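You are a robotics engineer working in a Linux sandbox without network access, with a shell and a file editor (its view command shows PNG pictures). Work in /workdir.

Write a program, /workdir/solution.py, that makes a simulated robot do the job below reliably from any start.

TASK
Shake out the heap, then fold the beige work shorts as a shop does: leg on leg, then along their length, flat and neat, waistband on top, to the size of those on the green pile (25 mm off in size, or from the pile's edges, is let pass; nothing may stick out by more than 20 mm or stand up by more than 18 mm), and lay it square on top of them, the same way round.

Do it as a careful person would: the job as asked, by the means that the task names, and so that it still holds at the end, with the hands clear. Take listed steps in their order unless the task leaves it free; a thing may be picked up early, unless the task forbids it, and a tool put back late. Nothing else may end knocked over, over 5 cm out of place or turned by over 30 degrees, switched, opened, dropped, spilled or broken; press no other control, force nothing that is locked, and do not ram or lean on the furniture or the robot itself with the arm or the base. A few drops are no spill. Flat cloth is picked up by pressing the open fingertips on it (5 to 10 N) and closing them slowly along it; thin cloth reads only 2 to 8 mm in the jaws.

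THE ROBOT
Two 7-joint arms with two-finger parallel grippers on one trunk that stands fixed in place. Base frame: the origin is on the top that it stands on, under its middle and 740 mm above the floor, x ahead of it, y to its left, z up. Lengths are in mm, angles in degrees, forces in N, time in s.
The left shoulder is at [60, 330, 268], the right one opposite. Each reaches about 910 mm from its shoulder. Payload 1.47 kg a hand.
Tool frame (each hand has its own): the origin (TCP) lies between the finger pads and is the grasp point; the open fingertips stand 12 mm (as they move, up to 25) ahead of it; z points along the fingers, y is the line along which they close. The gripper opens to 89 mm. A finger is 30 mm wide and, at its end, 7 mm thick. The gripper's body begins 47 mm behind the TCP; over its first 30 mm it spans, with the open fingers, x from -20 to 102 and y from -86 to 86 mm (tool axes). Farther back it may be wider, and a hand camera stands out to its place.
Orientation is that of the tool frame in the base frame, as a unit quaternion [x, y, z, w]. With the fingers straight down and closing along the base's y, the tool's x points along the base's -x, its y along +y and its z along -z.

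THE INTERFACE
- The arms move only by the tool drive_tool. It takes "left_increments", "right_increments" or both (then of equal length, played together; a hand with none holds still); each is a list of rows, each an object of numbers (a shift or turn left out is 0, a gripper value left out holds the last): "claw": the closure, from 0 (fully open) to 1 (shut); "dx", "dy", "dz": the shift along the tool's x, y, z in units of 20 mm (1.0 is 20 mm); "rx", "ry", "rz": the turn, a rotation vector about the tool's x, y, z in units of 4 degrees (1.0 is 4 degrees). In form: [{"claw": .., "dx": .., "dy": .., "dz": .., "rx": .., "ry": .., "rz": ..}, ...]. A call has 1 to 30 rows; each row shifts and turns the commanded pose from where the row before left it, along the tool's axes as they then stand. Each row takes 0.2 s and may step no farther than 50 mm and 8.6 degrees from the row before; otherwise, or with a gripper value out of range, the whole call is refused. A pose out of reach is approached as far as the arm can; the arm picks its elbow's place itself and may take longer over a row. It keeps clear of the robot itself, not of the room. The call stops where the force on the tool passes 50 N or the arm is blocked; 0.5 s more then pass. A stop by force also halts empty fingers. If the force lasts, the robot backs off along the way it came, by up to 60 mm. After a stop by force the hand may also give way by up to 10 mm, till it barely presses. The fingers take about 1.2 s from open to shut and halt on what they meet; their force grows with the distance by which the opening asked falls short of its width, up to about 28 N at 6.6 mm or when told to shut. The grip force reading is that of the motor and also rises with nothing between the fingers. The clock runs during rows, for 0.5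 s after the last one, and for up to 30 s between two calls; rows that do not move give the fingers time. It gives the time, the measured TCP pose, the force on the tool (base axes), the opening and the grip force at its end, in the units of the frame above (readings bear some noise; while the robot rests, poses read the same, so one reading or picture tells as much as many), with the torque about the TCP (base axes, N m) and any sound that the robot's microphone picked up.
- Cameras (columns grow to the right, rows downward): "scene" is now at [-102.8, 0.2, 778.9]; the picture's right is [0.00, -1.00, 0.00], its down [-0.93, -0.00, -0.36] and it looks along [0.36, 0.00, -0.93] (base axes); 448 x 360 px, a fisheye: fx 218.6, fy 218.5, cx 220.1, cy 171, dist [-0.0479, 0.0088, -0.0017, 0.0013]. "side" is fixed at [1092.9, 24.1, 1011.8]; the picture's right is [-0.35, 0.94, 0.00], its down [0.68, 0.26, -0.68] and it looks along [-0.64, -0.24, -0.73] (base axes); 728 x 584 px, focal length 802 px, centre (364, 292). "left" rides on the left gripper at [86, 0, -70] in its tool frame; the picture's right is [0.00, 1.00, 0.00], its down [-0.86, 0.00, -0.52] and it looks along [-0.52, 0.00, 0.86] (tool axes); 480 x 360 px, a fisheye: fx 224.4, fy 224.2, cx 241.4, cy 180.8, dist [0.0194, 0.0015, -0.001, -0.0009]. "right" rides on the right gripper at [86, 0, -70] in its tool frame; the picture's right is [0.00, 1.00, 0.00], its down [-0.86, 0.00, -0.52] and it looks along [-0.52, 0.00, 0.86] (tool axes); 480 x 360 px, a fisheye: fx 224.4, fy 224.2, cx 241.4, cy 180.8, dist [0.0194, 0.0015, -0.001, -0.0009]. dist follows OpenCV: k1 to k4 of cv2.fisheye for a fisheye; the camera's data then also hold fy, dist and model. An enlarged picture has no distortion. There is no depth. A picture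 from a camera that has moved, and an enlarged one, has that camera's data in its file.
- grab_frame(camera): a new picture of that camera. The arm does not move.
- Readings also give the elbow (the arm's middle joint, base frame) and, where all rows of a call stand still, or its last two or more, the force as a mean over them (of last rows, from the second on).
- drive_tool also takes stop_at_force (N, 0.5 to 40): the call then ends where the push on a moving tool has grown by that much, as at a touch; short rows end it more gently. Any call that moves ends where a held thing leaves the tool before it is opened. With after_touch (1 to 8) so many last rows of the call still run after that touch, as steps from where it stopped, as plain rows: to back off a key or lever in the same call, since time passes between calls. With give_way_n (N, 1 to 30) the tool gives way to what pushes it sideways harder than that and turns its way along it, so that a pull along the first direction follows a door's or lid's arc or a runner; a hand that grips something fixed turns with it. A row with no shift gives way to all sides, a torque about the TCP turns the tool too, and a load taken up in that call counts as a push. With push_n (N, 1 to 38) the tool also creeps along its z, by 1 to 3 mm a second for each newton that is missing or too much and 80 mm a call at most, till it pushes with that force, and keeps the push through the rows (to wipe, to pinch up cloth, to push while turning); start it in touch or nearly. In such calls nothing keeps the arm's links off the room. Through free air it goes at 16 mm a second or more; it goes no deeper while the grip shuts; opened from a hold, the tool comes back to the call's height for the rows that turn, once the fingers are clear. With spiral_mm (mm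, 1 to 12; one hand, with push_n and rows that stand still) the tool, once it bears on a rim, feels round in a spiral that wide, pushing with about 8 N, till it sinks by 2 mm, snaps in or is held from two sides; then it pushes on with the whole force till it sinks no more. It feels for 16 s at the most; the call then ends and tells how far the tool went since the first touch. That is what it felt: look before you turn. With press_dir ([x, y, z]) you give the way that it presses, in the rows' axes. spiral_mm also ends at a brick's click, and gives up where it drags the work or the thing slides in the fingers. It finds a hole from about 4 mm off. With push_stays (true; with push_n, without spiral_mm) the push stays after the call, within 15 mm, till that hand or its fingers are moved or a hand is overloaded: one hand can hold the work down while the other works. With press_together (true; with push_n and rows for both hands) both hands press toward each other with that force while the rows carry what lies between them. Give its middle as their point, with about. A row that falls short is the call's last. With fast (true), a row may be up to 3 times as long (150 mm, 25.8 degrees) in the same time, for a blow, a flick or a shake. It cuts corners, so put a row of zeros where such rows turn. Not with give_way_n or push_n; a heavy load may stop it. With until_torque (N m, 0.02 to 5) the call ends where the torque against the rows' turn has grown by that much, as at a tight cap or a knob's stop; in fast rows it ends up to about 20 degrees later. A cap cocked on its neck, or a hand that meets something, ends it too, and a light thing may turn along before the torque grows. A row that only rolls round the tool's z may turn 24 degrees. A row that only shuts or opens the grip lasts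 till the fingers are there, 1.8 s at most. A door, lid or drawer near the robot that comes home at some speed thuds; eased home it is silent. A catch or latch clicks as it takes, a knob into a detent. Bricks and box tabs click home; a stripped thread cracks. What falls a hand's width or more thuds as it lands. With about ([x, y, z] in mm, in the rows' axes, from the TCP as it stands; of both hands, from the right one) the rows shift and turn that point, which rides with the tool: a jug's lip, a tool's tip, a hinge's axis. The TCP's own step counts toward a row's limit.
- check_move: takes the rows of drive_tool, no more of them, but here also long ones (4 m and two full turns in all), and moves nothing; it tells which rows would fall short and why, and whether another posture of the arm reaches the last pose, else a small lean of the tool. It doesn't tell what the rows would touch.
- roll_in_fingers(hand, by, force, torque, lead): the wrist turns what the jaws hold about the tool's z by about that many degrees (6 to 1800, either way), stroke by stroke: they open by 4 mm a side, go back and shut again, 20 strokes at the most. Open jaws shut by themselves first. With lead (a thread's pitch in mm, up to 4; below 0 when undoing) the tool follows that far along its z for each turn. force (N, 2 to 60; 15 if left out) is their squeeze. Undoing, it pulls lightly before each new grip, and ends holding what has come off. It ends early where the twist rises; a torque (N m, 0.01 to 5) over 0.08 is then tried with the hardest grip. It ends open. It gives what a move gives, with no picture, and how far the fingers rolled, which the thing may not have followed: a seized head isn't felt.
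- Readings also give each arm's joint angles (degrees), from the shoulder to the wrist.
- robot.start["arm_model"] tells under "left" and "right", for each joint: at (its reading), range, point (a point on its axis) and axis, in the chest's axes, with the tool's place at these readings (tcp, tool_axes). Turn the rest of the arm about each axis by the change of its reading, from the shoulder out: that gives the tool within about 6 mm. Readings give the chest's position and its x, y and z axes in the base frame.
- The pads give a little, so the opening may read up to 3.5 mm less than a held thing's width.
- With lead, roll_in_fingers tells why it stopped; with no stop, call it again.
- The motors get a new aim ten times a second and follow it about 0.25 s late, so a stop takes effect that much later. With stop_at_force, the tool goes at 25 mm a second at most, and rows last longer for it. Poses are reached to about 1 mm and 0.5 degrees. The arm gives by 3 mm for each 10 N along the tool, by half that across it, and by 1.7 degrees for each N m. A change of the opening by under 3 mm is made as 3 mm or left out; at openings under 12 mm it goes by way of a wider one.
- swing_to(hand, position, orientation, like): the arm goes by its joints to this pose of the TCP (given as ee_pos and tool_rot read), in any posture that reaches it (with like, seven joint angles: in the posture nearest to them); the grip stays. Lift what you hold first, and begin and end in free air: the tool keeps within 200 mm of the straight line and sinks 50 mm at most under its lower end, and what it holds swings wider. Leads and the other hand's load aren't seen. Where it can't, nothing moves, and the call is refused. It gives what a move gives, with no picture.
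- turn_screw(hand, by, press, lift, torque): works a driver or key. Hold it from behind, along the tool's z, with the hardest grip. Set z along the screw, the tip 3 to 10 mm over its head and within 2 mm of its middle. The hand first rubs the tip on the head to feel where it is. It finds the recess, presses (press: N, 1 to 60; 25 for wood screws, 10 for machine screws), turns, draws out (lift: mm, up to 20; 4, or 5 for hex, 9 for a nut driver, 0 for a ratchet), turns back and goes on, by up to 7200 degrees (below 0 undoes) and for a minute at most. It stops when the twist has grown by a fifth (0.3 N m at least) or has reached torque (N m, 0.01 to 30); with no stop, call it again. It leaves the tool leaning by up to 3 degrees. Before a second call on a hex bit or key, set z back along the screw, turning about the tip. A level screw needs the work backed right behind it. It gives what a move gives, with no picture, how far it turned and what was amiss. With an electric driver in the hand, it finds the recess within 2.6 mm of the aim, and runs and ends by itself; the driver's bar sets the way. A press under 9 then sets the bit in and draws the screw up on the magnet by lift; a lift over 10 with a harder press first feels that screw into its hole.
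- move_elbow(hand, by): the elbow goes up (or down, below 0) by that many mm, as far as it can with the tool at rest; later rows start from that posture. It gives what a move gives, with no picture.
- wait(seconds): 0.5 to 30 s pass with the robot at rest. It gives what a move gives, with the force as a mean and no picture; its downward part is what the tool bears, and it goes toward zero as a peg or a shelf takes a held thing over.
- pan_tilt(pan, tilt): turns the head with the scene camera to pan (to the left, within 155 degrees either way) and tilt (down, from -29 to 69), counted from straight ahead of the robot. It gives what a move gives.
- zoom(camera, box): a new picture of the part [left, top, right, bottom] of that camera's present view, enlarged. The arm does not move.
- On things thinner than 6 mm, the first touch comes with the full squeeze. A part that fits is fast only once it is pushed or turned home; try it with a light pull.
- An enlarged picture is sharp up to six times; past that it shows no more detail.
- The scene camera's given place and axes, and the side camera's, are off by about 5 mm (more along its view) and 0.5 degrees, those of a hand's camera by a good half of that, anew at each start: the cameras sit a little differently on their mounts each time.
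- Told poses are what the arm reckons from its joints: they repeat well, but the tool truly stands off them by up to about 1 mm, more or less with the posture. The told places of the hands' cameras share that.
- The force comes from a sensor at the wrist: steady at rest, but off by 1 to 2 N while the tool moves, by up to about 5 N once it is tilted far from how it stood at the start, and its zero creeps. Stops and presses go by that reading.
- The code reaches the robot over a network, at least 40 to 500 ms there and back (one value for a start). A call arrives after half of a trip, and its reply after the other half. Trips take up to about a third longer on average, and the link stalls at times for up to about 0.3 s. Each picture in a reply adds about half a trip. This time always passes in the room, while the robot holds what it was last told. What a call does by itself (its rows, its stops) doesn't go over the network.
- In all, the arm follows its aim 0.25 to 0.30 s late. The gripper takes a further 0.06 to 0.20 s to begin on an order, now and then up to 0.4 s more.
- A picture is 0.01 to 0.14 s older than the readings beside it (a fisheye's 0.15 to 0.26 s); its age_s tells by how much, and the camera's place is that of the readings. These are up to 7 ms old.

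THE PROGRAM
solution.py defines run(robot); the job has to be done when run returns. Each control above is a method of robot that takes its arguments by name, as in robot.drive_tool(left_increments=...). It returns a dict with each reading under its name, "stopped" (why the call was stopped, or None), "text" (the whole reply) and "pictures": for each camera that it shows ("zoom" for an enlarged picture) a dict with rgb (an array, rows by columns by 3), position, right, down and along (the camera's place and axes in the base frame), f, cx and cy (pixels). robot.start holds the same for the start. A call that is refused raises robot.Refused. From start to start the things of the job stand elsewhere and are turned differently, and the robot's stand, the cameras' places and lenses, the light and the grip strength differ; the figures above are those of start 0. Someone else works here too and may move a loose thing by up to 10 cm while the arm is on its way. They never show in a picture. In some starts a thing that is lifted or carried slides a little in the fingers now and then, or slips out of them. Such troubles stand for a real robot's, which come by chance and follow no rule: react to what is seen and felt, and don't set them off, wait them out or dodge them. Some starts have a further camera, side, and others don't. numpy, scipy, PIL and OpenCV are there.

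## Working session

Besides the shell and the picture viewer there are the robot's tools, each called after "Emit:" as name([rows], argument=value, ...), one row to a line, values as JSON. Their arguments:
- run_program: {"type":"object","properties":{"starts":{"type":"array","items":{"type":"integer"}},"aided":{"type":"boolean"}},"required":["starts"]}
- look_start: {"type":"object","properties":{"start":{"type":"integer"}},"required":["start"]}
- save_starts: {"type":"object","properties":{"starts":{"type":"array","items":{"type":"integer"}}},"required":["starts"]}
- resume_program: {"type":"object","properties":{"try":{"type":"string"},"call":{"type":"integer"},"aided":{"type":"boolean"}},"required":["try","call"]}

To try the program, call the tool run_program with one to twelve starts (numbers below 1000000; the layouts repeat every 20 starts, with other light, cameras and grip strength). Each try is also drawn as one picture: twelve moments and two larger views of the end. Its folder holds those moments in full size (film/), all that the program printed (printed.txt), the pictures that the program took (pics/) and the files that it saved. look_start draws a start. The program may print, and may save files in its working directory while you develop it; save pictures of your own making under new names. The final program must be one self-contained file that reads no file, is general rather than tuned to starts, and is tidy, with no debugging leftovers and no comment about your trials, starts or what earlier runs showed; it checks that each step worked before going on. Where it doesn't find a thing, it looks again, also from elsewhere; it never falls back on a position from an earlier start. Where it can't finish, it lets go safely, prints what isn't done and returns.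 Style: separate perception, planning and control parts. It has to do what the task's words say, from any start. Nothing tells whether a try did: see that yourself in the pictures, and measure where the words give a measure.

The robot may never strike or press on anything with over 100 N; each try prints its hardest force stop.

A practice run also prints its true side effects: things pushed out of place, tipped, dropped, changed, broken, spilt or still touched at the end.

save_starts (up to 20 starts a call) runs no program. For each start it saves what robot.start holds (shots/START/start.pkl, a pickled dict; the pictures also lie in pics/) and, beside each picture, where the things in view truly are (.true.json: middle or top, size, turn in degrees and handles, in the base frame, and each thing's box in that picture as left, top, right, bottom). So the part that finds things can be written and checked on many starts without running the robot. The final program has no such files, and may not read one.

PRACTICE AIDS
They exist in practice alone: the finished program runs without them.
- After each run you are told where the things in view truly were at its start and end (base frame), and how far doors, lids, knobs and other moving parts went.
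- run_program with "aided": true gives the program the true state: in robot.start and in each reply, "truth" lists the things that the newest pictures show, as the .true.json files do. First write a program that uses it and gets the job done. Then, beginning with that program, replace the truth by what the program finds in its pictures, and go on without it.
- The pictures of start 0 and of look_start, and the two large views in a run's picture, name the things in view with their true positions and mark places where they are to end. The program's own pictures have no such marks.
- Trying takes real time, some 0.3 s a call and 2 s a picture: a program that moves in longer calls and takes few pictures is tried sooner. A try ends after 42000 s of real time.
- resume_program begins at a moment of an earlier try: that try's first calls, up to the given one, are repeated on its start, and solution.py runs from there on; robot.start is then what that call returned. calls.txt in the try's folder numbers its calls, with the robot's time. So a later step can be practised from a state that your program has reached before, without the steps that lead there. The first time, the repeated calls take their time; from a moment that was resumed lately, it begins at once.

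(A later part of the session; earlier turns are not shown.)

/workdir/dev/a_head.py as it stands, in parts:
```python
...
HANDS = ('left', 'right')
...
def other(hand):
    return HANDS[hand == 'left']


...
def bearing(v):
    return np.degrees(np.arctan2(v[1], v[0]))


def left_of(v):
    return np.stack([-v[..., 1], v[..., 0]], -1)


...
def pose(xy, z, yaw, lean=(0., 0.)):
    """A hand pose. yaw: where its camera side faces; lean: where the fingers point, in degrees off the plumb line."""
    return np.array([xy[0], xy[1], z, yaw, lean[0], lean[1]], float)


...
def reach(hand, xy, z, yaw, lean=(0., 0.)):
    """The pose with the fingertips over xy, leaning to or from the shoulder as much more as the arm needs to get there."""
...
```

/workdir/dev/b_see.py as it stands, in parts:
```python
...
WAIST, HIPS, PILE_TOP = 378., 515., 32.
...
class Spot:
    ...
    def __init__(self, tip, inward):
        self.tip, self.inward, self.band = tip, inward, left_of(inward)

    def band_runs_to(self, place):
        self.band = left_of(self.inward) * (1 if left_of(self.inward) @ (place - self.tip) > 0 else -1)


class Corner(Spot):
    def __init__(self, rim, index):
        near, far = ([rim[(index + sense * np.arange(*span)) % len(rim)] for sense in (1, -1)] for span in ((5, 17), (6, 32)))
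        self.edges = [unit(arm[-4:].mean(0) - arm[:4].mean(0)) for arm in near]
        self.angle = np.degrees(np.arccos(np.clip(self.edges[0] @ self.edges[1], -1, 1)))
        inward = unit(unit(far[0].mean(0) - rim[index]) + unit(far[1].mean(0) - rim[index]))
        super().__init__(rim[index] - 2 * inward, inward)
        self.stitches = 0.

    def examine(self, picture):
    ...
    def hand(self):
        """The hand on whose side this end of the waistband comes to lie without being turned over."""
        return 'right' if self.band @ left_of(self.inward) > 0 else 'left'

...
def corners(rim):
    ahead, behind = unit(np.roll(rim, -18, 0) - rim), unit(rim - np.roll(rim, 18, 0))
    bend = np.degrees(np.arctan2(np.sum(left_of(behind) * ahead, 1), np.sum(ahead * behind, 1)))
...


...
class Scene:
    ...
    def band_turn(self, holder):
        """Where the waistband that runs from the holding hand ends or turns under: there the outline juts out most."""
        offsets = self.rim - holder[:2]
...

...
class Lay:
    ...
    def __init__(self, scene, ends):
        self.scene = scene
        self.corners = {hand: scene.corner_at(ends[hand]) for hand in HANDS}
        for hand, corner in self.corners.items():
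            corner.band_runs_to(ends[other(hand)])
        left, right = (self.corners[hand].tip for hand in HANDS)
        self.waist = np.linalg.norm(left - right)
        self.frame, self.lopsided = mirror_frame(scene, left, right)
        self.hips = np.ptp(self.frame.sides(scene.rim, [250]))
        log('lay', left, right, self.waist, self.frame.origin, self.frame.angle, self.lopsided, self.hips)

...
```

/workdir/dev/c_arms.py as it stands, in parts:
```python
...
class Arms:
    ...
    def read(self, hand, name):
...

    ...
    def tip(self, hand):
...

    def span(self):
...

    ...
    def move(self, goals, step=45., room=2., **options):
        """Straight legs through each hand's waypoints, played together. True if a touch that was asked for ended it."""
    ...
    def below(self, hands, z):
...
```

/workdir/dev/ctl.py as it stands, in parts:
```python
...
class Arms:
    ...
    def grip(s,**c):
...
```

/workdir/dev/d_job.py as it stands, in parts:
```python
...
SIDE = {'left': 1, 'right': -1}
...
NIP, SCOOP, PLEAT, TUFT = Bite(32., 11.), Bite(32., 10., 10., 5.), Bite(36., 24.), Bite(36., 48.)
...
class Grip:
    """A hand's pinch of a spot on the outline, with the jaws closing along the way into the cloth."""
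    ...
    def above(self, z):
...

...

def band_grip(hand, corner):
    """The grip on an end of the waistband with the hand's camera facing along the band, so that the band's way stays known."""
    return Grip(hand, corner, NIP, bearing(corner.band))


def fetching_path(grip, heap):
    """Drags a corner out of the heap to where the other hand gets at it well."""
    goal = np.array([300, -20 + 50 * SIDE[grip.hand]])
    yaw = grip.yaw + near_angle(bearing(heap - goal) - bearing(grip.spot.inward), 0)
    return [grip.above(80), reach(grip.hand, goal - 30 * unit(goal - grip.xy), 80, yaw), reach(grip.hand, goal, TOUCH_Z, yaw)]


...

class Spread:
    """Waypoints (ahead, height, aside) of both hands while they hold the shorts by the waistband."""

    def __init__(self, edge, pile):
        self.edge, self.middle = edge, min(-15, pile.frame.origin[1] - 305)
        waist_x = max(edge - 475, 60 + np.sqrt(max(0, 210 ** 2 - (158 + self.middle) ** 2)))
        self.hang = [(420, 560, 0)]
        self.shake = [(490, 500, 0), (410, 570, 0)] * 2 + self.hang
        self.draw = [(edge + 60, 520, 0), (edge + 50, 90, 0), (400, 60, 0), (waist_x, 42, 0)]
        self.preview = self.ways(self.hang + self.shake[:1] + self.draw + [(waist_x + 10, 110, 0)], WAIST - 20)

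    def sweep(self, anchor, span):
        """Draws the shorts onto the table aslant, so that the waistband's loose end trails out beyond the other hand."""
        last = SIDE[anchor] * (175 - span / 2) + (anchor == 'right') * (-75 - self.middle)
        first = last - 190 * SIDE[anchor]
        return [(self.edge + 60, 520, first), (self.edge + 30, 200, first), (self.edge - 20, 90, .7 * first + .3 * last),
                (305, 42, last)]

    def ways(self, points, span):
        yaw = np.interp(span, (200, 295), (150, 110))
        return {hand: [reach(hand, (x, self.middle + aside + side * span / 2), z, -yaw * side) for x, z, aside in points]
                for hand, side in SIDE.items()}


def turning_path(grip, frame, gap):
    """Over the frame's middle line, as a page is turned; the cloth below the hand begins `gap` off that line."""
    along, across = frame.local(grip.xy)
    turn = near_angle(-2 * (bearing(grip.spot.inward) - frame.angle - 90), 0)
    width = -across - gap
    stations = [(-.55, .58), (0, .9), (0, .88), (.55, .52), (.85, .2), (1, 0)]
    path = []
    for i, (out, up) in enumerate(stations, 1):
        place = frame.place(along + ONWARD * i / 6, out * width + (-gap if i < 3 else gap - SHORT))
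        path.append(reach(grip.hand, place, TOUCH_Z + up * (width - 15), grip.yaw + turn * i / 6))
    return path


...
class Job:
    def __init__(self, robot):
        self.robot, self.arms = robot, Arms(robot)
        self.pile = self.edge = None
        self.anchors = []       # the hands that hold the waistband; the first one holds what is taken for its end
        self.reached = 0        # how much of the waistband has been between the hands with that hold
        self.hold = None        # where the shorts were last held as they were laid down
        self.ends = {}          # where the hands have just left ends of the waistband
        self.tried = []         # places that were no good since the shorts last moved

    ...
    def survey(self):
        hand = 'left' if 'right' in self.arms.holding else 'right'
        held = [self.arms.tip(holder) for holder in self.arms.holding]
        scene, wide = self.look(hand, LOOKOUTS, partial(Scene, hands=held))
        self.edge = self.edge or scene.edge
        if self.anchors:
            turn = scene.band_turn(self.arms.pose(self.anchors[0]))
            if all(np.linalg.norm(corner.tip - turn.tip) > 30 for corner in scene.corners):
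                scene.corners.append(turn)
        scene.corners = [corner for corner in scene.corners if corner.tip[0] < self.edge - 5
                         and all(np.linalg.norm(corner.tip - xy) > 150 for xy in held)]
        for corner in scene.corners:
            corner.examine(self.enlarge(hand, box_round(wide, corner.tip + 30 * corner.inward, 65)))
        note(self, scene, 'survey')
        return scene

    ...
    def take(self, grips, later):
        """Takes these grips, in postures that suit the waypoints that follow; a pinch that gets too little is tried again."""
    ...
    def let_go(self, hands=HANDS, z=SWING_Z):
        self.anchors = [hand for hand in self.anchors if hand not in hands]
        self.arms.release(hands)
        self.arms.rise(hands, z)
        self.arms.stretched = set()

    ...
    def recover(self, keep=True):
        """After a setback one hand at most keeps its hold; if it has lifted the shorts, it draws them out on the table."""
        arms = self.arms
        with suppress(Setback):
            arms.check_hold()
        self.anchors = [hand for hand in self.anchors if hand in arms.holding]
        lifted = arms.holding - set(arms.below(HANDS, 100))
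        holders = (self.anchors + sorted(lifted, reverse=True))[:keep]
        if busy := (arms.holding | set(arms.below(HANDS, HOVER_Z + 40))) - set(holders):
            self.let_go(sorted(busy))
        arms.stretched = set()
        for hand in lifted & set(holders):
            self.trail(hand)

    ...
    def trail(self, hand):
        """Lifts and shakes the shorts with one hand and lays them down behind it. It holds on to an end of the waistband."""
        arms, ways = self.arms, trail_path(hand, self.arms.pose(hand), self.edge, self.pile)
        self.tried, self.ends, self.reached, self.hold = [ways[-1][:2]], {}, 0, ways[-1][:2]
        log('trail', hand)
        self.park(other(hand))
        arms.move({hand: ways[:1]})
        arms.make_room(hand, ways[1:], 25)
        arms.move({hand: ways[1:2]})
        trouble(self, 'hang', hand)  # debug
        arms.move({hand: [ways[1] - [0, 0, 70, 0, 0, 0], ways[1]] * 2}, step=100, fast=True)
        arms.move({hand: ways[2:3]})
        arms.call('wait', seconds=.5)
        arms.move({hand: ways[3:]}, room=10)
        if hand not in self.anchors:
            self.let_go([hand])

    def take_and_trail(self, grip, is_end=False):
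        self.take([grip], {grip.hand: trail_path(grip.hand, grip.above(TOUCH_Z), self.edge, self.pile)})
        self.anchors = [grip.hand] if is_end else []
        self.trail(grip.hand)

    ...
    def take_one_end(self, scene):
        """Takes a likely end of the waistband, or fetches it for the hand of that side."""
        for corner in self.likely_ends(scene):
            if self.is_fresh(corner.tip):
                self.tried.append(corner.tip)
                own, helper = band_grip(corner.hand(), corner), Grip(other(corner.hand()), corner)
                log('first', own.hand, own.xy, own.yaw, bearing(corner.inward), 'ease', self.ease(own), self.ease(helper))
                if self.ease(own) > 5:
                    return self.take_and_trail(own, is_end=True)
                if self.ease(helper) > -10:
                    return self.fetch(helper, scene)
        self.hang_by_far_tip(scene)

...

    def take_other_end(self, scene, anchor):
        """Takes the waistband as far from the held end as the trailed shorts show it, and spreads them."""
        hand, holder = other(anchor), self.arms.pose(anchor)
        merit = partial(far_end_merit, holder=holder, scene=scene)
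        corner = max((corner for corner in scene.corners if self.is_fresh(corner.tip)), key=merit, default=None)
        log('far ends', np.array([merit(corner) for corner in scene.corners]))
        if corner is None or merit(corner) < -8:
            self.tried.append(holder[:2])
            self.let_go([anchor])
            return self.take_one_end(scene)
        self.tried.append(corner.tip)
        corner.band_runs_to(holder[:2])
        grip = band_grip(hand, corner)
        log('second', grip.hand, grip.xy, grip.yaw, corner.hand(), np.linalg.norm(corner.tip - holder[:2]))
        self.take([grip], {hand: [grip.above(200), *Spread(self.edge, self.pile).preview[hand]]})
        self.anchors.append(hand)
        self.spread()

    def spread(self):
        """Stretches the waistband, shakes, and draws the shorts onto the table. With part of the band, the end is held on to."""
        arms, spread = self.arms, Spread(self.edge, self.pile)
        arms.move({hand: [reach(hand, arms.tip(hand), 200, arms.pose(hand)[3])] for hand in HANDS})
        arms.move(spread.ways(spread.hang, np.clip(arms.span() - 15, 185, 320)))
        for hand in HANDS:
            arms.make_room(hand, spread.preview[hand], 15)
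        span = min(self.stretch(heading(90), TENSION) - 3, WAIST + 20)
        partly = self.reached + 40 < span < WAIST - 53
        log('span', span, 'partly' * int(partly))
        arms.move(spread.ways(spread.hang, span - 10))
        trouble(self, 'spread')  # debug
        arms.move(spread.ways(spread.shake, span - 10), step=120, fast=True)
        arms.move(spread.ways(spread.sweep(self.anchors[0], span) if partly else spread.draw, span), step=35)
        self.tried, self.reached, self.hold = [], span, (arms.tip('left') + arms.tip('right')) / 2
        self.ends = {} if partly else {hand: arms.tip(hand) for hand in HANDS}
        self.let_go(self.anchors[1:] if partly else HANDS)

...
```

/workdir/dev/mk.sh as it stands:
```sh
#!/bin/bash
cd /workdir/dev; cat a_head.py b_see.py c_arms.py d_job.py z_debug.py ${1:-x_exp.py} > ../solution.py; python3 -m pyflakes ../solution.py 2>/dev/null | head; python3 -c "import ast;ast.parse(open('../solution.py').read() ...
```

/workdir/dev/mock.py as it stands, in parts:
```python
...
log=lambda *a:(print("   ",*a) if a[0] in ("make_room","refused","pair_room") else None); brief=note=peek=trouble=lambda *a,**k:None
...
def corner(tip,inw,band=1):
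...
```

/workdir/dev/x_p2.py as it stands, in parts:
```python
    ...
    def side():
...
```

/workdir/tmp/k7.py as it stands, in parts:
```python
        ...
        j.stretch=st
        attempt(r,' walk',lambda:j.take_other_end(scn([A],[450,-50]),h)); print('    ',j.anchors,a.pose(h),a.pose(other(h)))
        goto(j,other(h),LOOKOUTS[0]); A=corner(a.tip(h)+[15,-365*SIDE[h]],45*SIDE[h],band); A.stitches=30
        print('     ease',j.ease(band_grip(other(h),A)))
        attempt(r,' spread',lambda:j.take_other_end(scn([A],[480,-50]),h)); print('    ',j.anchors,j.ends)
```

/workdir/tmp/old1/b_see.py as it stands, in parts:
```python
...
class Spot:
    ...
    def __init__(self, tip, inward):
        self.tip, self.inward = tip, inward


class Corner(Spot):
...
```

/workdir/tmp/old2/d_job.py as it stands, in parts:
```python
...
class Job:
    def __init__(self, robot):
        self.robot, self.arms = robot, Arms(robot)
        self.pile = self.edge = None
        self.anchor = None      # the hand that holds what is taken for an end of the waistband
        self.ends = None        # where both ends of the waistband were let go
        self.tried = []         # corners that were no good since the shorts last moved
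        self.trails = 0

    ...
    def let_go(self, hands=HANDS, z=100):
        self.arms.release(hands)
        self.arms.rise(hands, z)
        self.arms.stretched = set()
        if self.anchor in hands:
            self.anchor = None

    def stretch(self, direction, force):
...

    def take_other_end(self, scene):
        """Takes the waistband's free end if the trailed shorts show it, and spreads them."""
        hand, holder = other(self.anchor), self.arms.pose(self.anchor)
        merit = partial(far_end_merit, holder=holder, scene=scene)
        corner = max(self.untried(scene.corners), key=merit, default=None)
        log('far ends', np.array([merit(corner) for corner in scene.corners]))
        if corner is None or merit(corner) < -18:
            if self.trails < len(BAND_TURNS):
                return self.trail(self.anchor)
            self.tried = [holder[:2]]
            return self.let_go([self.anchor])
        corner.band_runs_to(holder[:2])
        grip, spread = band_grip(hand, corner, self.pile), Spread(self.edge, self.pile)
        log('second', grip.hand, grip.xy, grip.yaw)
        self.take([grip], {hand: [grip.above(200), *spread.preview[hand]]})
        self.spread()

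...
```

View /workdir/tmp/m.png

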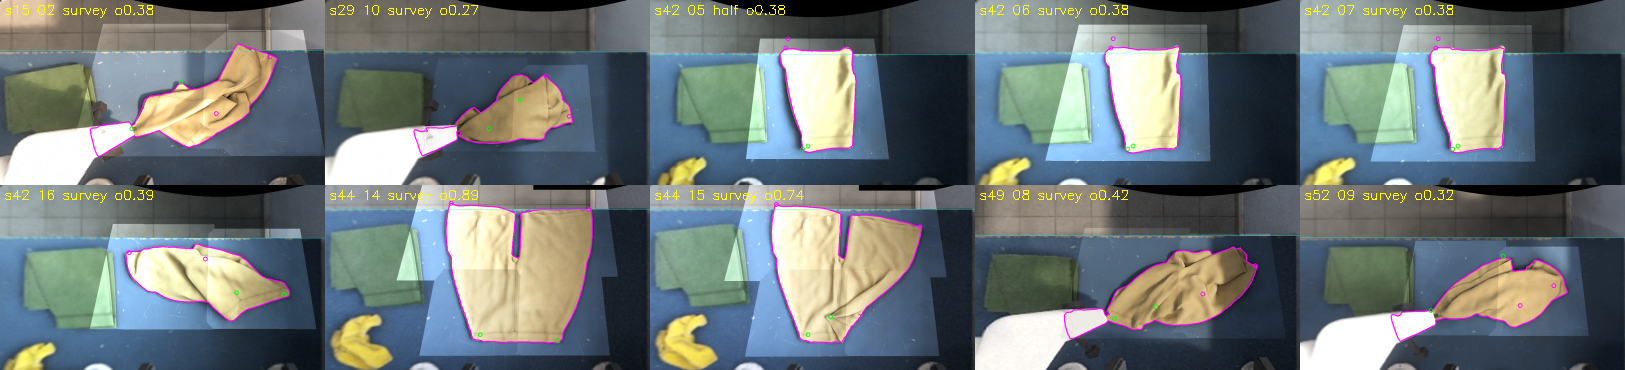

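```bash
cd /workdir/dev; python3 - <<'EOF'
s=open('d_job.py').read()
def cut(a,b,new):
    global s
    i=s.index(a); j=s.index(b,i); s=s[:i]+new+s[j:]
def rep(a,b):
    global s
    assert s.count(a)==1,(s.count(a),a); s=s.replace(a,b)
cut("def band_grip(","def fetching_path","")
cut("class Spread:","def turning_path(",'''class Spread:
    """Waypoints (ahead, height, aside) of both hands on the waistband. Both cameras face away from the anchor's side."""

    def __init__(self, edge, pile, anchor):
        self.edge, self.anchor, self.middle = edge, anchor, min(-15, pile.frame.origin[1] - 305)
        waist_x = max(edge - 475, 60 + np.sqrt(max(0, 210 ** 2 - (158 + self.middle) ** 2)))
        self.hang = [(420, 560, 0)]
        self.shake = [(490, 500, 0), (410, 570, 0)] * 2 + self.hang
        self.draw = [(edge + 60, 520, 0), (edge + 50, 90, 0), (400, 60, 0), (waist_x, 42, 0)]
        self.preview = self.ways(self.hang + self.shake[:1] + self.draw + [(waist_x + 10, 110, 0)], WAIST - 20)

    def sweep(self, span):
        """Draws the shorts onto the table aslant, so that the waistband's loose end trails out beyond the other hand."""
        last = {'left': 175 - span / 2, 'right': span / 2 - 250 - self.middle}[self.anchor]
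        first = last - 190 * SIDE[self.anchor]
        return [(self.edge + 60, 520, first), (self.edge + 30, 200, first), (self.edge - 20, 90, .7 * first + .3 * last),
                (305, 42, last)]

    def ways(self, points, span):
        return {hand: [reach(hand, (x, self.middle + aside + side * span / 2), z, side * (-110 if hand == self.anchor else 70))
                       for x, z, aside in points] for hand, side in SIDE.items()}


''')
rep("        self.anchors = []       # the hands that hold the waistband; the first one holds what is taken for its end",
    "        self.anchor = None      # the hand that holds what is taken for an end of the waistband")
rep('''        if self.anchors:
            turn = scene.band_turn(self.arms.pose(self.anchors[0]))''','''        if self.anchor:
            turn = scene.band_turn(self.arms.pose(self.anchor))''')
rep("        self.anchors = [hand for hand in self.anchors if hand not in hands]\n","        if self.anchor in hands:\n            self.anchor = None\n")
rep('''        self.anchors = [hand for hand in self.anchors if hand in arms.holding]
        lifted = arms.holding - set(arms.below(HANDS, 100))
        holders = (self.anchors + sorted(lifted, reverse=True))[:keep]
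''','''        if self.anchor not in arms.holding:
            self.anchor = None
        lifted = arms.holding - set(arms.below(HANDS, 100))
        holders = ([self.anchor] if self.anchor else sorted(lifted, reverse=True))[:keep]
''')
rep("        if hand not in self.anchors:","        if hand != self.anchor:")
rep("        self.anchors = [grip.hand] if is_end else []","        self.anchor = grip.hand if is_end else None")
rep('''        """Takes a likely end of the waistband, or fetches it for the hand of that side."""''',
    '''        """Takes a likely end of the waistband, with the camera facing along the band, or fetches it for the hand of that side."""''')
rep("band_grip(corner.hand(), corner), Grip(","Grip(corner.hand(), corner, NIP, bearing(corner.band)), Grip(")
rep("    def take_other_end(self, scene, anchor):","    def take_other_end(self, scene):")
rep("hand, holder = other(anchor), self.arms.pose(anchor)","hand, holder = other(self.anchor), self.arms.pose(self.anchor)")
rep("            self.let_go([anchor])\n","            self.let_go([self.anchor])\n")
cut("        corner.band_runs_to(holder[:2])\n","        arms.move({hand: [reach(hand, arms.tip(hand), 200",
'''        grip, spread = Grip(hand, corner, NIP, bearing(corner.tip - holder[:2])), Spread(self.edge, self.pile, self.anchor)
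        log('second', grip.hand, grip.xy, grip.yaw, np.linalg.norm(corner.tip - holder[:2]))
        self.take([grip], {hand: [grip.above(200), *spread.preview[hand]]})
        self.spread(spread)

    def spread(self, spread):
        """Stretches the waistband, shakes, and draws the shorts onto the table. With part of the band, the end is held on to."""
        arms = self.arms
''')
rep("np.clip(arms.span() - 15, 185, 320)","np.clip(arms.span() - 10, 190, 320)")
rep("spread.sweep(self.anchors[0], span)","spread.sweep(span)")
rep("self.let_go(self.anchors[1:] if partly else HANDS)","self.let_go([other(self.anchor)] if partly else HANDS)")
rep('''        if self.anchors:
            return self.take_other_end(scene, self.anchors[0])''','''        if self.anchor:
            return self.take_other_end(scene)''')
rep("        self.anchors = []\n        for step","        self.anchor = None\n        for step")
open('d_job.py','w').write(s)
s=open('b_see.py').read()
cut("    def band_runs_to(","\nclass Corner","")
rep('''        for hand, corner in self.corners.items():
            corner.band_runs_to(ends[other(hand)])
''','')
rep("        self.tip, self.inward, self.band = tip, inward, left_of(inward)\n\n","        self.tip, self.inward = tip, inward\n\n")
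rep("        self.stitches = 0.\n","        self.stitches, self.band = 0., left_of(inward)\n")
open('b_see.py','w').write(s)
EOF
grep -n "anchors\|band_grip\|band_runs" *.py | grep -v "^base\|^x_[cfp]"; sed -i 's/,h)); print/)); print/g; s/j.anchors/j.anchor/g; s/band_grip(other(h),A)/Grip(other(h),A,NIP,bearing(A.tip-a.tip(h)))/' ../tmp/k7.py
./mk.sh; cd ..; (timeout 500 python3 tmp/k7.py 0 7 > tmp/k7_a.txt 2>&1 &); timeout 500 python3 tmp/k7.py 12 2 > tmp/k7_b.txt 2>&1; sleep 8; grep -v "make_room\|^first\|^     [rlN]" tmp/k7_a.txt | cut -c1-200;  grep -v "make_room\|^first\|^     [rlN]" tmp/k7_b.txt | cut -c1-200
```

```text
== 0 (np.float64(674.0), (313.0, 339.8), 1.5, (307.8, -191.2), 1.8208854598450237)
    swing holding right [ 417. -120.  560.] [ 26.   1. -24.   0.  -1.  -0.   1.]
 walk L 39 R 41 gap 48 miss 0
     ease 35.0
 spread L 81 R (16, [594.0, -186.0, 78.0], [-16, 32, 35, 107, -24, 49, -79]) gap 131 miss 0
 walk L 46 R (24, [709.0, -243.0, 296.0], [-12, 30, 29, 72, -16, 71, 86]) gap 47 miss 0
     ease 35.0
 spread L 33 R (23, [594.0, -186.0, 78.0], [-13, 31, 32, 107, -21, 48, 99]) gap 130 miss 0
    swing holding right [ 418. -144.  560.] [ 26.   1. -24.   0.  -2.  -0.   2.]
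 walk L 85 R 44 gap 102 miss 0
     ease 35.0
 spread L 84 R 26 gap 131 miss 0
== 7 (np.float64(670.0), (336.3, 228.5), 1.0, (365.6, -322.1), 30.961359251394555)
    swing holding right [ 418. -180.  560.] [ 42.   4. -35.   0.  -6.  -0.   5.]
 walk L 39 R (10, [380.0, -345.0, 200.0], [-33, -32, 28, 148, 16, 62, -171]) gap 48 miss 0
     ease 35.0
    swing holding right [ 420. -237.  560.] [ 12.   0. -11.   0.  -1.  -0.   1.]
 spread L 105 R 35 gap 163 miss 0
 walk L (24, [405.0, 29.0, 570.0], [-43, 4, 89, 62, -5, 103, -66]) R (15, [700.0, -304.0, 200.0], [-10, 37, 19, 71, -12, 74, 79]) gap 46 miss 0
     ease 35.0
 spread L 36 R 34 gap 163 miss 0
    swing holding right [ 419. -205.  560.] [ 42.   4. -35.   0.  -6.  -0.   5.]
 walk L 71 R (10, [380.0, -345.0, 200.0], [-33, -32, 28, 148, 16, 62, -171]) gap 106 miss 0
     ease 35.0
 spread L 92 R (22, [624.0, -248.0, 81.0], [-10, 31, 21, 103, -14, 49, -93]) gap 163 miss 0
== 12 (np.float64(580.0), (262.7, 289.7), -1.0, (309.6, -306.9), 27.088168072198464)
    swing holding right [ 417. -120.  560.] [ 26.   1. -24.   0.  -1.  -0.   1.]
 walk L 74 R 43 gap 48 miss 0
     ease 35.0
 spread L 83 R 30 gap 131 miss 0
 walk L 45 R (21, [610.0, -242.0, 200.0], [-17, 20, 30, 99, -11, 64, 86]) gap 47 miss 0
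     ease 35.0
 spread L 29 R 36 gap 130 miss 0
    swing holding right [ 418. -144.  560.] [-57. -24.  18.  -2.  32.   9. -22.]
 walk L 85 R 43 gap 102 miss 0
     ease 35.0
    swing holding right [ 418. -176.  560.] [-30. -19.  -2.  -2.  24.   8. -17.]
 spread L 84 R 36 gap 131 miss 0
== 2 (np.float64(580.0), (258.9, 270.2), 3.0, (240.2, -301.1), 12.824221052440903)
    swing holding right [ 418. -139.  560.] [-21. -15.  -3.  -2.  20.   6. -13.]
 walk L 39 R (1, [380.0, -345.0, 200.0], [-35, -32, 29, 147, 17, 62, -172]) gap 48 miss 0
     ease 35.0
    swing holding right [ 419. -195.  560.] [-42. -21.   6.  -2.  27.   8. -20.]
 spread L 82 R 36 gap 146 miss 0
 walk L 39 R (24, [610.0, -262.0, 200.0], [-14, 19, 24, 99, -8, 64, 83]) gap 48 miss 0
     ease 35.0
    swing holding right [ 419. -201.  560.] [ -7. -39. -52.  -2.  46.   7. -35.]
 spread L 54 R (19, [490.0, -201.0, 500.0], [-46, 19, 86, 64, -21, 114, 101]) gap 144 miss 0
    swing holding right [ 418. -163.  560.] [-29. -18.  -2.  -2.  24.   8. -16.]
 walk L 84 R (1, [380.0, -345.0, 200.0], [-35, -32, 29, 147, 17, 62, -172]) gap 103 miss 0
     ease 35.0
    swing holding right [ 419. -195.  560.] [-34. -20.   1.  -2.  25.   8. -18.]
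 spread L 85 R 36 gap 146 miss 0
```

Emit:
run_program(starts=[60,64,71,67,65,68,70,62,72,79,66,73], aided=true)

```text
start 60: the program ran to its end; ended at 466 s after 268 calls; force stops 0; side effects: none; picture: runs/035_start60/film.png
truly, at the start (base frame, mm): beige work shorts middle [409.0, -185.0, 30.0], its own corners (two of the hem, then the upper outer ends) [[458.0, -198.0, 1.0], [464.0, -87.0, 1.0], [350.0, -54.0, 4.0], [312.0, -192.0, 3.0]], the middle of its top edge [394.0, -102.0, 1.0], 19% lying open
truly, at the end (base frame, mm): beige work shorts middle [468.0, -42.0, 20.0], its own corners (two of the hem, then the upper outer ends) [[339.0, -321.0, 2.0], [472.0, 199.0, 2.0], [547.0, 184.0, 5.0], [513.0, 30.0, 31.0]], the middle of its top edge [629.0, 30.0, 2.0], 40% lying open; folded green shorts middle [455.0, 492.0, 24.0], turned 93.0 degrees; duster middle [216.0, 554.0, 19.0], its own corners [[298.0, 500.0, 4.0], [230.0, 561.0, 1.0], [246.0, 603.0, 25.0], [134.0, 445.0, 2.0]], 28% lying open; folded green shorts middle [462.0, 492.0, 8.0], turned 90.0 degrees

start 64: the program ran to its end; ended at 458 s after 264 calls; force stops 0; side effects: work shorts is still touched; picture: runs/035_start64/film.png
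truly, at the start (base frame, mm): beige work shorts middle [516.0, -270.0, 30.0], its own corners (two of the hem, then the upper outer ends) [[565.0, -280.0, 1.0], [564.0, -168.0, 1.0], [449.0, -142.0, 4.0], [419.0, -283.0, 3.0]], the middle of its top edge [495.0, -188.0, 1.0], 19% lying open
truly, at the end (base frame, mm): beige work shorts middle [466.0, -77.0, 19.0], its own corners (two of the hem, then the upper outer ends) [[540.0, -22.0, 4.0], [605.0, 215.0, 31.0], [379.0, -112.0, 3.0], [373.0, -335.0, 9.0]], the middle of its top edge [448.0, -173.0, 28.0], 45% lying open

start 71: the program ran to its end; ended at 471 s after 274 calls; force stops 0; side effects: none; picture: runs/035_start71/film.png
truly, at the start (base frame, mm): beige work shorts middle [375.0, -180.0, 30.0], its own corners (two of the hem, then the upper outer ends) [[420.0, -200.0, 1.0], [444.0, -91.0, 1.0], [337.0, -41.0, 4.0], [277.0, -172.0, 3.0]], the middle of its top edge [372.0, -96.0, 1.0], 19% lying open
truly, at the end (base frame, mm): beige work shorts middle [396.0, 2.0, 18.0], its own corners (two of the hem, then the upper outer ends) [[532.0, -50.0, 2.0], [540.0, -205.0, 2.0], [329.0, -60.0, 3.0], [287.0, 162.0, 33.0]], the middle of its top edge [286.0, 39.0, 52.0], 34% lying open; folded green shorts middle [421.0, 422.0, 24.0], turned 91.0 degrees; folded green shorts middle [429.0, 424.0, 8.0], turned 88.0 degrees; duster middle [166.0, 554.0, 19.0], its own corners [[248.0, 500.0, 4.0], [180.0, 561.0, 1.0], [196.0, 603.0, 25.0], [84.0, 445.0, 2.0]], 28% lying open

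start 67: the program ran to its end; ended at 506 s after 305 calls; force stops 0; side effects: none; picture: runs/035_start67/film.png
truly, at the start (base frame, mm): beige work shorts middle [451.0, -267.0, 30.0], its own corners (two of the hem, then the upper outer ends) [[499.0, -255.0, 1.0], [451.0, -154.0, 1.0], [335.0, -181.0, 4.0], [369.0, -320.0, 3.0]], the middle of its top edge [397.0, -202.0, 1.0], 19% lying open
truly, at the end (base frame, mm): beige work shorts middle [439.0, -78.0, 18.0], its own corners (two of the hem, then the upper outer ends) [[308.0, 196.0, 27.0], [525.0, -288.0, 2.0], [452.0, -194.0, 4.0], [394.0, -134.0, 2.0]], the middle of its top edge [439.0, -233.0, 42.0], 43% lying open; duster middle [216.0, 554.0, 19.0], its own corners [[298.0, 500.0, 4.0], [230.0, 561.0, 1.0], [246.0, 602.0, 25.0], [134.0, 445.0, 2.0]], 28% lying open; folded green shorts middle [474.0, 388.0, 24.0], turned 93.0 degrees; folded green shorts middle [482.0, 389.0, 8.0], turned 90.0 degrees

start 65: the program ran to its end; ended at 479 s after 326 calls; force stops 0; side effects: work shorts is still touched; picture: runs/035_start65/film.png
truly, at the start (base frame, mm): beige work shorts middle [480.0, -251.0, 30.0], its own corners (two of the hem, then the upper outer ends) [[523.0, -277.0, 1.0], [560.0, -172.0, 1.0], [460.0, -109.0, 4.0], [385.0, -231.0, 3.0]], the middle of its top edge [489.0, -167.0, 1.0], 19% lying open
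truly, at the end (base frame, mm): beige work shorts middle [533.0, -96.0, -3.0], its own corners (two of the hem, then the upper outer ends) [[712.0, 144.0, -71.0], [707.0, -307.0, -100.0], [320.0, -229.0, 1.0], [303.0, 28.0, 10.0]], the middle of its top edge [285.0, -131.0, 3.0], 73% lying open

start 68: the program ran to its end; ended at 476 s after 261 calls; force stops 0; side effects: none; picture: runs/035_start68/film.png
truly, at the start (base frame, mm): beige work shorts middle [472.0, -211.0, 30.0], its own corners (two of the hem, then the upper outer ends) [[522.0, -218.0, 1.0], [515.0, -107.0, 1.0], [398.0, -87.0, 4.0], [376.0, -229.0, 3.0]], the middle of its top edge [447.0, -130.0, 1.0], 19% lying open
truly, at the end (base frame, mm): beige work shorts middle [427.0, -55.0, 18.0], its own corners (two of the hem, then the upper outer ends) [[435.0, -47.0, 39.0], [584.0, 36.0, 1.0], [450.0, 18.0, 3.0], [297.0, 30.0, 13.0]], the middle of its top edge [335.0, 6.0, 1.0], 30% lying open; duster middle [216.0, 554.0, 19.0], its own corners [[298.0, 500.0, 4.0], [230.0, 561.0, 1.0], [246.0, 603.0, 25.0], [134.0, 445.0, 2.0]], 28% lying open; folded green shorts middle [501.0, 414.0, 24.0], turned 93.0 degrees; folded green shorts middle [508.0, 414.0, 8.0], turned 91.0 degrees

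start 70: the program ran to its end; ended at 463 s after 295 calls; force stops 0; side effects: none; picture: runs/035_start70/film.png
truly, at the start (base frame, mm): beige work shorts middle [449.0, -259.0, 30.0], its own corners (two of the hem, then the upper outer ends) [[498.0, -248.0, 1.0], [453.0, -146.0, 1.0], [337.0, -169.0, 4.0], [366.0, -310.0, 3.0]], the middle of its top edge [398.0, -192.0, 1.0], 19% lying open
truly, at the end (base frame, mm): beige work shorts middle [390.0, 55.0, 10.0], its own corners (two of the hem, then the upper outer ends) [[690.0, 79.0, 5.0], [189.0, -209.0, 8.0], [391.0, 155.0, 31.0], [414.0, 185.0, 22.0]], the middle of its top edge [562.0, 152.0, 37.0], 54% lying open; folded green shorts middle [472.0, 475.0, 24.0], turned 93.0 degrees; duster middle [216.0, 554.0, 19.0], its own corners [[298.0, 500.0, 4.0], [230.0, 561.0, 1.0], [246.0, 602.0, 25.0], [134.0, 445.0, 2.0]], 28% lying open; folded green shorts middle [480.0, 476.0, 8.0], turned 90.0 degrees

start 62: the program ran to its end; ended at 483 s after 277 calls; force stops 0; side effects: none; picture: runs/035_start62/film.png
truly, at the start (base frame, mm): beige work shorts middle [338.0, -270.0, 30.0], its own corners (two of the hem, then the upper outer ends) [[388.0, -273.0, 1.0], [369.0, -163.0, 1.0], [251.0, -155.0, 4.0], [244.0, -299.0, 3.0]], the middle of its top edge [304.0, -193.0, 1.0], 19% lying open
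truly, at the end (base frame, mm): beige work shorts middle [435.0, -34.0, 23.0], its own corners (two of the hem, then the upper outer ends) [[405.0, 101.0, 2.0], [364.0, -343.0, 32.0], [463.0, 82.0, 70.0], [473.0, 51.0, 2.0]], the middle of its top edge [501.0, -17.0, 1.0], 31% lying open; folded green shorts middle [390.0, 431.0, 24.0], turned 95.0 degrees; folded green shorts middle [397.0, 430.0, 8.0], turned 92.0 degrees; duster middle [116.0, 554.0, 19.0], its own corners [[198.0, 500.0, 4.0], [130.0, 561.0, 1.0], [146.0, 602.0, 25.0], [34.0, 445.0, 2.0]], 28% lying open

start 72: the program ran to its end; ended at 487 s after 235 calls; force stops 0; side effects: none; picture: runs/035_start72/film.png
truly, at the start (base frame, mm): beige work shorts middle [394.0, -249.0, 30.0], its own corners (two of the hem, then the upper outer ends) [[443.0, -239.0, 1.0], [398.0, -137.0, 1.0], [282.0, -159.0, 4.0], [311.0, -300.0, 3.0]], the middle of its top edge [343.0, -182.0, 1.0], 19% lying open
truly, at the end (base frame, mm): beige work shorts middle [331.0, -53.0, 18.0], its own corners (two of the hem, then the upper outer ends) [[232.0, -154.0, 2.0], [276.0, 209.0, 22.0], [498.0, -70.0, 18.0], [434.0, -142.0, 59.0]], the middle of its top edge [378.0, -58.0, 72.0], 37% lying open; folded green shorts middle [405.0, 449.0, 24.0], turned 91.0 degrees; folded green shorts middle [413.0, 451.0, 8.0], turned 88.0 degrees; duster middle [116.0, 554.0, 19.0], its own corners [[198.0, 500.0, 4.0], [130.0, 561.0, 1.0], [146.0, 603.0, 25.0], [34.0, 445.0, 2.0]], 28% lying open

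start 79: the program ran to its end; ended at 487 s after 294 calls; force stops 0; side effects: none; picture: runs/035_start79/film.png
truly, at the start (base frame, mm): beige work shorts middle [321.0, -200.0, 30.0], its own corners (two of the hem, then the upper outer ends) [[369.0, -187.0, 1.0], [320.0, -87.0, 1.0], [205.0, -114.0, 4.0], [239.0, -254.0, 3.0]], the middle of its top edge [267.0, -135.0, 1.0], 19% lying open
truly, at the end (base frame, mm): beige work shorts middle [460.0, -17.0, 20.0], its own corners (two of the hem, then the upper outer ends) [[451.0, 130.0, 2.0], [396.0, -346.0, 23.0], [312.0, 40.0, 18.0], [535.0, 164.0, 8.0]], the middle of its top edge [467.0, 155.0, 29.0], 39% lying open; folded green shorts middle [390.0, 433.0, 24.0], turned 97.0 degrees; folded green shorts middle [397.0, 431.0, 8.0], turned 95.0 degrees; duster middle [116.0, 554.0, 19.0], its own corners [[198.0, 500.0, 4.0], [130.0, 561.0, 1.0], [146.0, 603.0, 25.0], [34.0, 445.0, 2.0]], 28% lying open

start 66: the program ran to its end; ended at 502 s after 253 calls; force stops 0; side effects: none; picture: runs/035_start66/film.png
truly, at the start (base frame, mm): beige work shorts middle [464.0, -184.0, 30.0], its own corners (two of the hem, then the upper outer ends) [[506.0, -211.0, 1.0], [546.0, -107.0, 1.0], [448.0, -41.0, 4.0], [369.0, -161.0, 3.0]], the middle of its top edge [475.0, -100.0, 1.0], 19% lying open
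truly, at the end (base frame, mm): beige work shorts middle [424.0, -130.0, 18.0], its own corners (two of the hem, then the upper outer ends) [[482.0, 20.0, 2.0], [469.0, -147.0, 2.0], [345.0, -278.0, 42.0], [444.0, -49.0, 67.0]], the middle of its top edge [472.0, -184.0, 22.0], 36% lying open; folded green shorts middle [455.0, 409.0, 24.0], turned 95.0 degrees; duster middle [216.0, 554.0, 19.0], its own corners [[298.0, 500.0, 4.0], [230.0, 561.0, 1.0], [246.0, 602.0, 25.0], [134.0, 445.0, 2.0]], 28% lying open; folded green shorts middle [462.0, 408.0, 8.0], turned 93.0 degrees

start 73: the program ran to its end; ended at 489 s after 283 calls; force stops 0; side effects: none; picture: runs/035_start73/film.png
truly, at the start (base frame, mm): beige work shorts middle [431.0, -259.0, 30.0], its own corners (two of the hem, then the upper outer ends) [[479.0, -247.0, 1.0], [430.0, -146.0, 1.0], [315.0, -173.0, 4.0], [349.0, -313.0, 3.0]], the middle of its top edge [377.0, -194.0, 1.0], 19% lying open
truly, at the end (base frame, mm): beige work shorts middle [403.0, -47.0, 19.0], its own corners (two of the hem, then the upper outer ends) [[368.0, 58.0, 1.0], [390.0, -342.0, 16.0], [492.0, -68.0, 1.0], [328.0, 30.0, 52.0]], the middle of its top edge [474.0, 66.0, 12.0], 36% lying open; duster middle [216.0, 554.0, 19.0], its own corners [[298.0, 500.0, 4.0], [230.0, 561.0, 1.0], [246.0, 602.0, 25.0], [134.0, 445.0, 2.0]], 28% lying open; folded green shorts middle [488.0, 439.0, 24.0], turned 96.0 degrees; folded green shorts middle [495.0, 437.0, 8.0], turned 93.0 degrees
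```

```bash
cd /workdir; ls runs | tail -30; wc -l dev/*.py
```

```text
033_start35
033_start37
033_start38
033_start39
033_start41
033_start55
034_start40
034_start42
034_start43
034_start44
034_start45
034_start47
034_start48
034_start49
034_start51
034_start52
034_start57
034_start58
035_start60
035_start62
035_start64
035_start65
035_start66
035_start67
035_start68
035_start70
035_start71
035_start72
035_start73
035_start79
   227 dev/a_head.py
   343 dev/b_see.py
    69 dev/base0.py
    84 dev/base1.py
   166 dev/c_arms.py
    15 dev/cam.py
   140 dev/ctl.py
   503 dev/d_job.py
    16 dev/e.py
    57 dev/kin.py
    56 dev/mock.py
    13 dev/mont.py
    46 dev/see1.py
    12 dev/sh.py
     7 dev/t_guard.py
    12 dev/t_kin.py
    30 dev/v.py
    22 dev/x_cal.py
    21 dev/x_exp.py
    23 dev/x_f1.py
    22 dev/x_f2.py
    24 dev/x_p.py
    24 dev/x_p2.py
    47 dev/z_debug.py
  1979 total
```

```bash
cd /workdir; for s in 72 79; do echo "=== $s"; grep -v "^t=\|own \|pair_room\|^confirm" runs/035_start$s/log.txt | sed 's/\(\.[0-9]\)[0-9]*/\1/g' | cut -c1-190; done
```

```text
=== 72
VARY {}
VIEW 1 survey t=9 -[ 258 -236] w8 a116 B[ 304 -305] w9 a93 -[ 419 -379] w1 a125 -[ 520 -298] w17 a122 -[ 517 -165] w7 a118 -[ 470 -131] w3 a97 A[ 277 -158] w0 a128
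pile [264.9 294.1] -1.0 [ -0.6  -1.7 273.3 301.3]
first right [ 313.8 -299.5] 118.8 28.8 ease 8.7 35.0
MISS [('right', Bite(opening=32.0, inset=11.0, sweep=0.0, tilt=0.0, thickness=1.0), array(0.8))]
trail right
VIEW 2 survey t=104 h[514 140] w2 a101 -[441 116] w2 a112 -[363 111] w6 a78 -[279 -55] w3 a166
far ends [-64.4 -56.1 -17.1 -12.7]
far tip left [509.2 116.6] 35.0
trail left
VIEW 3 survey t=180 -[259  18] w0 a139 -[ 349 -202] w1 a125 -[ 400 -275] w47 a114 h[ 561 -237] w1 a66 -[474 -33] w4 a121 -[437  -4] w1 a116 -[471  83] w1 a105 -[312 243] w0 a120 -[264 222] w
first left [ 402.6 -264.8] -15.3 74.6 ease 35.0 35.0
trail left
VIEW 4 survey t=244 -[ 381 -231] w3 a73 h[ 405 -223] w0 a125 -[ 420 -253] w1 a117 -[ 477 -258] w1 a139 -[429  94] w15 a108 -[270 -23] w0 a167
far ends [-17.1 -23.2 -28.4 -75.6 -47.1 -21.4]
far tip right [ 466.9 -236.4] 35.0
trail right
make_room right 10.3 47.4
VIEW 5 survey t=313 -[ 375 -355] w9 a117 -[ 419 -345] w4 a118 h[ 454 -280] w7 a126 -[540 -10] w1 a99 -[556  37] w1 a130 h[525 248] w1 a73 -[408 219] w1 a134 -[375 122] w5 a133 -[282 -50] w13
far tip left [508.1 230.5] 35.0
trail left
VIEW 6 survey t=384 -[ 347 -390] w1 a136 -[ 499 -242] w16 a102 -[299 227] w17 a112 -[249 211] w4 a77 -[ 238 -162] w1 a115
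first left [ 494.1 -231.5] 24.0 114.0 ease 0.8 35.0
VIEW 7 survey t=434 -[ 353 -383] w1 a136 -[ 498 -123] w7 a131 A[495 -66] w32 a94 -[298 227] w8 a113 -[247 209] w2 a78 -[ 222 -160] w0 a112
first right [ 233.1 -161.6] 82.6 -7.3 ease 1.8 22.3
VIEW 8 survey t=479 -[ 488 -152] w8 a122 A[501 -67] w36 a94 -[297 237] w30 a110 -[247 219] w7 a79 -[ 139 -149] w2 a138
OUT OF BUDGET
=== 79
VARY {}
VIEW 1 survey t=8 B[ 227 -263] w7 a90 -[ 337 -328] w0 a132 -[ 441 -240] w23 a118 -[ 438 -112] w0 a118 -[390 -80] w2 a104 h[342 -77] w2 a127 A[ 193 -117] w2 a122 -[ 178 -194] w10 a118
pile [268.  265.5] 5.5 [ -0.6  -0.9 275.3 303.8]
first right [ 236.6 -257.1] 119.7 29.7 ease -83.1 35.0
VIEW 2 survey t=55 -[ 218 -143] w7 a127 -[ 224 -217] w3 a96 -[ 340 -225] w1 a112 -[ 457 -176] w1 a118 -[ 461 -121] w1 a108 -[456 -75] w4 a126 A[379  60] w2 a129 -[311  59] w5 a111 B[277  42]
first right [277.3  31.2] -0.2 -90.2 ease 35.0 35.0
trail right
VIEW 3 survey t=101 -[537  18] w1 a111 -[493 215] w0 a66 -[481 229] w0 a61 h[431 242] w0 a96 A[ 299 -118] w33 a105
far ends [-39.4 -83.9 -86.6 -53.4  14. ]
second left [ 310.2 -119.7] 81.1 240.1
span 357.8 
VIEW 4 survey t=156 B[ 219 -227] w23 a120 A[225 140] w17 a74
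lay [224.7 139.7] [ 218.8 -226.8] 366.5 [221.6 -49.6] -1.4 11.0 516.5
FLAT t=156
F1
pile [268.2 265.5] 5.5 [ -0.7  -0.8 275.5 304. ]
VIEW 5 half t=209
half right [ 8.  7.  6.  4.  4.  3.  4.  3.  4.  4.  4.  6. 16. 16. 15.] left [ 5. -2. -5. -2. -2. -3. -3. -2. -3. -3. -3. -2. -3. -1. -2.] near -4.5
F2 [array([445.6, -51. ]), array([451.8, 197.9])]
span 217.1
VIEW 6 packet t=253
errors near right far left strayed [   6.    31.1  -96.5 -106.4    0. ] 137.5
SETBACK the folded shorts are 138 mm off the edges or the size of the pile
VIEW 7 survey t=261 -[258 359] w5 a120 -[278 319] w34 a96 -[550 342] w1 a106 -[528 622] w0 a97 -[471 641] w1 a132 -[290 618] w0 a113 -[275 537] w1 a131 -[244 523] w8 a106
VIEW 8 packet t=268
errors near right far left strayed [ 5.7 -0.   0.2 -4.3  0. ] 5.6
pull_out left
trail left
VIEW 9 survey t=324 -[265  40] w0 a130 -[ 321 -182] w2 a99 -[ 498 -277] w2 a96 -[521 -63] w8 a137 -[314 227] w2 a134 -[240 152] w17 a132
far tip right [ 489.3 -255. ] 35.0
trail right
make_room right 15.5 47.4
VIEW 10 survey t=373 h[ 348 -358] w3 a125 -[ 409 -365] w4 a130 -[550 143] w1 a113 h[451 248] w0 a90 -[407 214] w8 a120 -[332  62] w2 a102 -[ 280 -150] w4 a95
far tip left [457.5 224.1] 35.0
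trail left
VIEW 11 survey t=429 -[ 350 -206] w1 a131 -[ 384 -229] w3 a92 -[ 517 -298] w3 a131 h[ 563 -295] w4 a95 -[295 220] w4 a81 h[257 186] w4 a129
far tip right [ 546.  -277.4] 35.0
trail right
make_room right 4.6 10.6
make_room right -7.4 8.4
make_room right 9.6 9.6
make_room right 9.2 33.6
VIEW 12 survey t=482 -[ 370 -356] w7 a136 -[ 410 -369] w8 a137 -[ 440 -350] w7 a122 -[ 511 -259] w2 a111 -[509 199] w50 a121 -[436 216] w1 a127 -[406 196] w3 a132 A[306  30] w15 a109
OUT OF BUDGET
```

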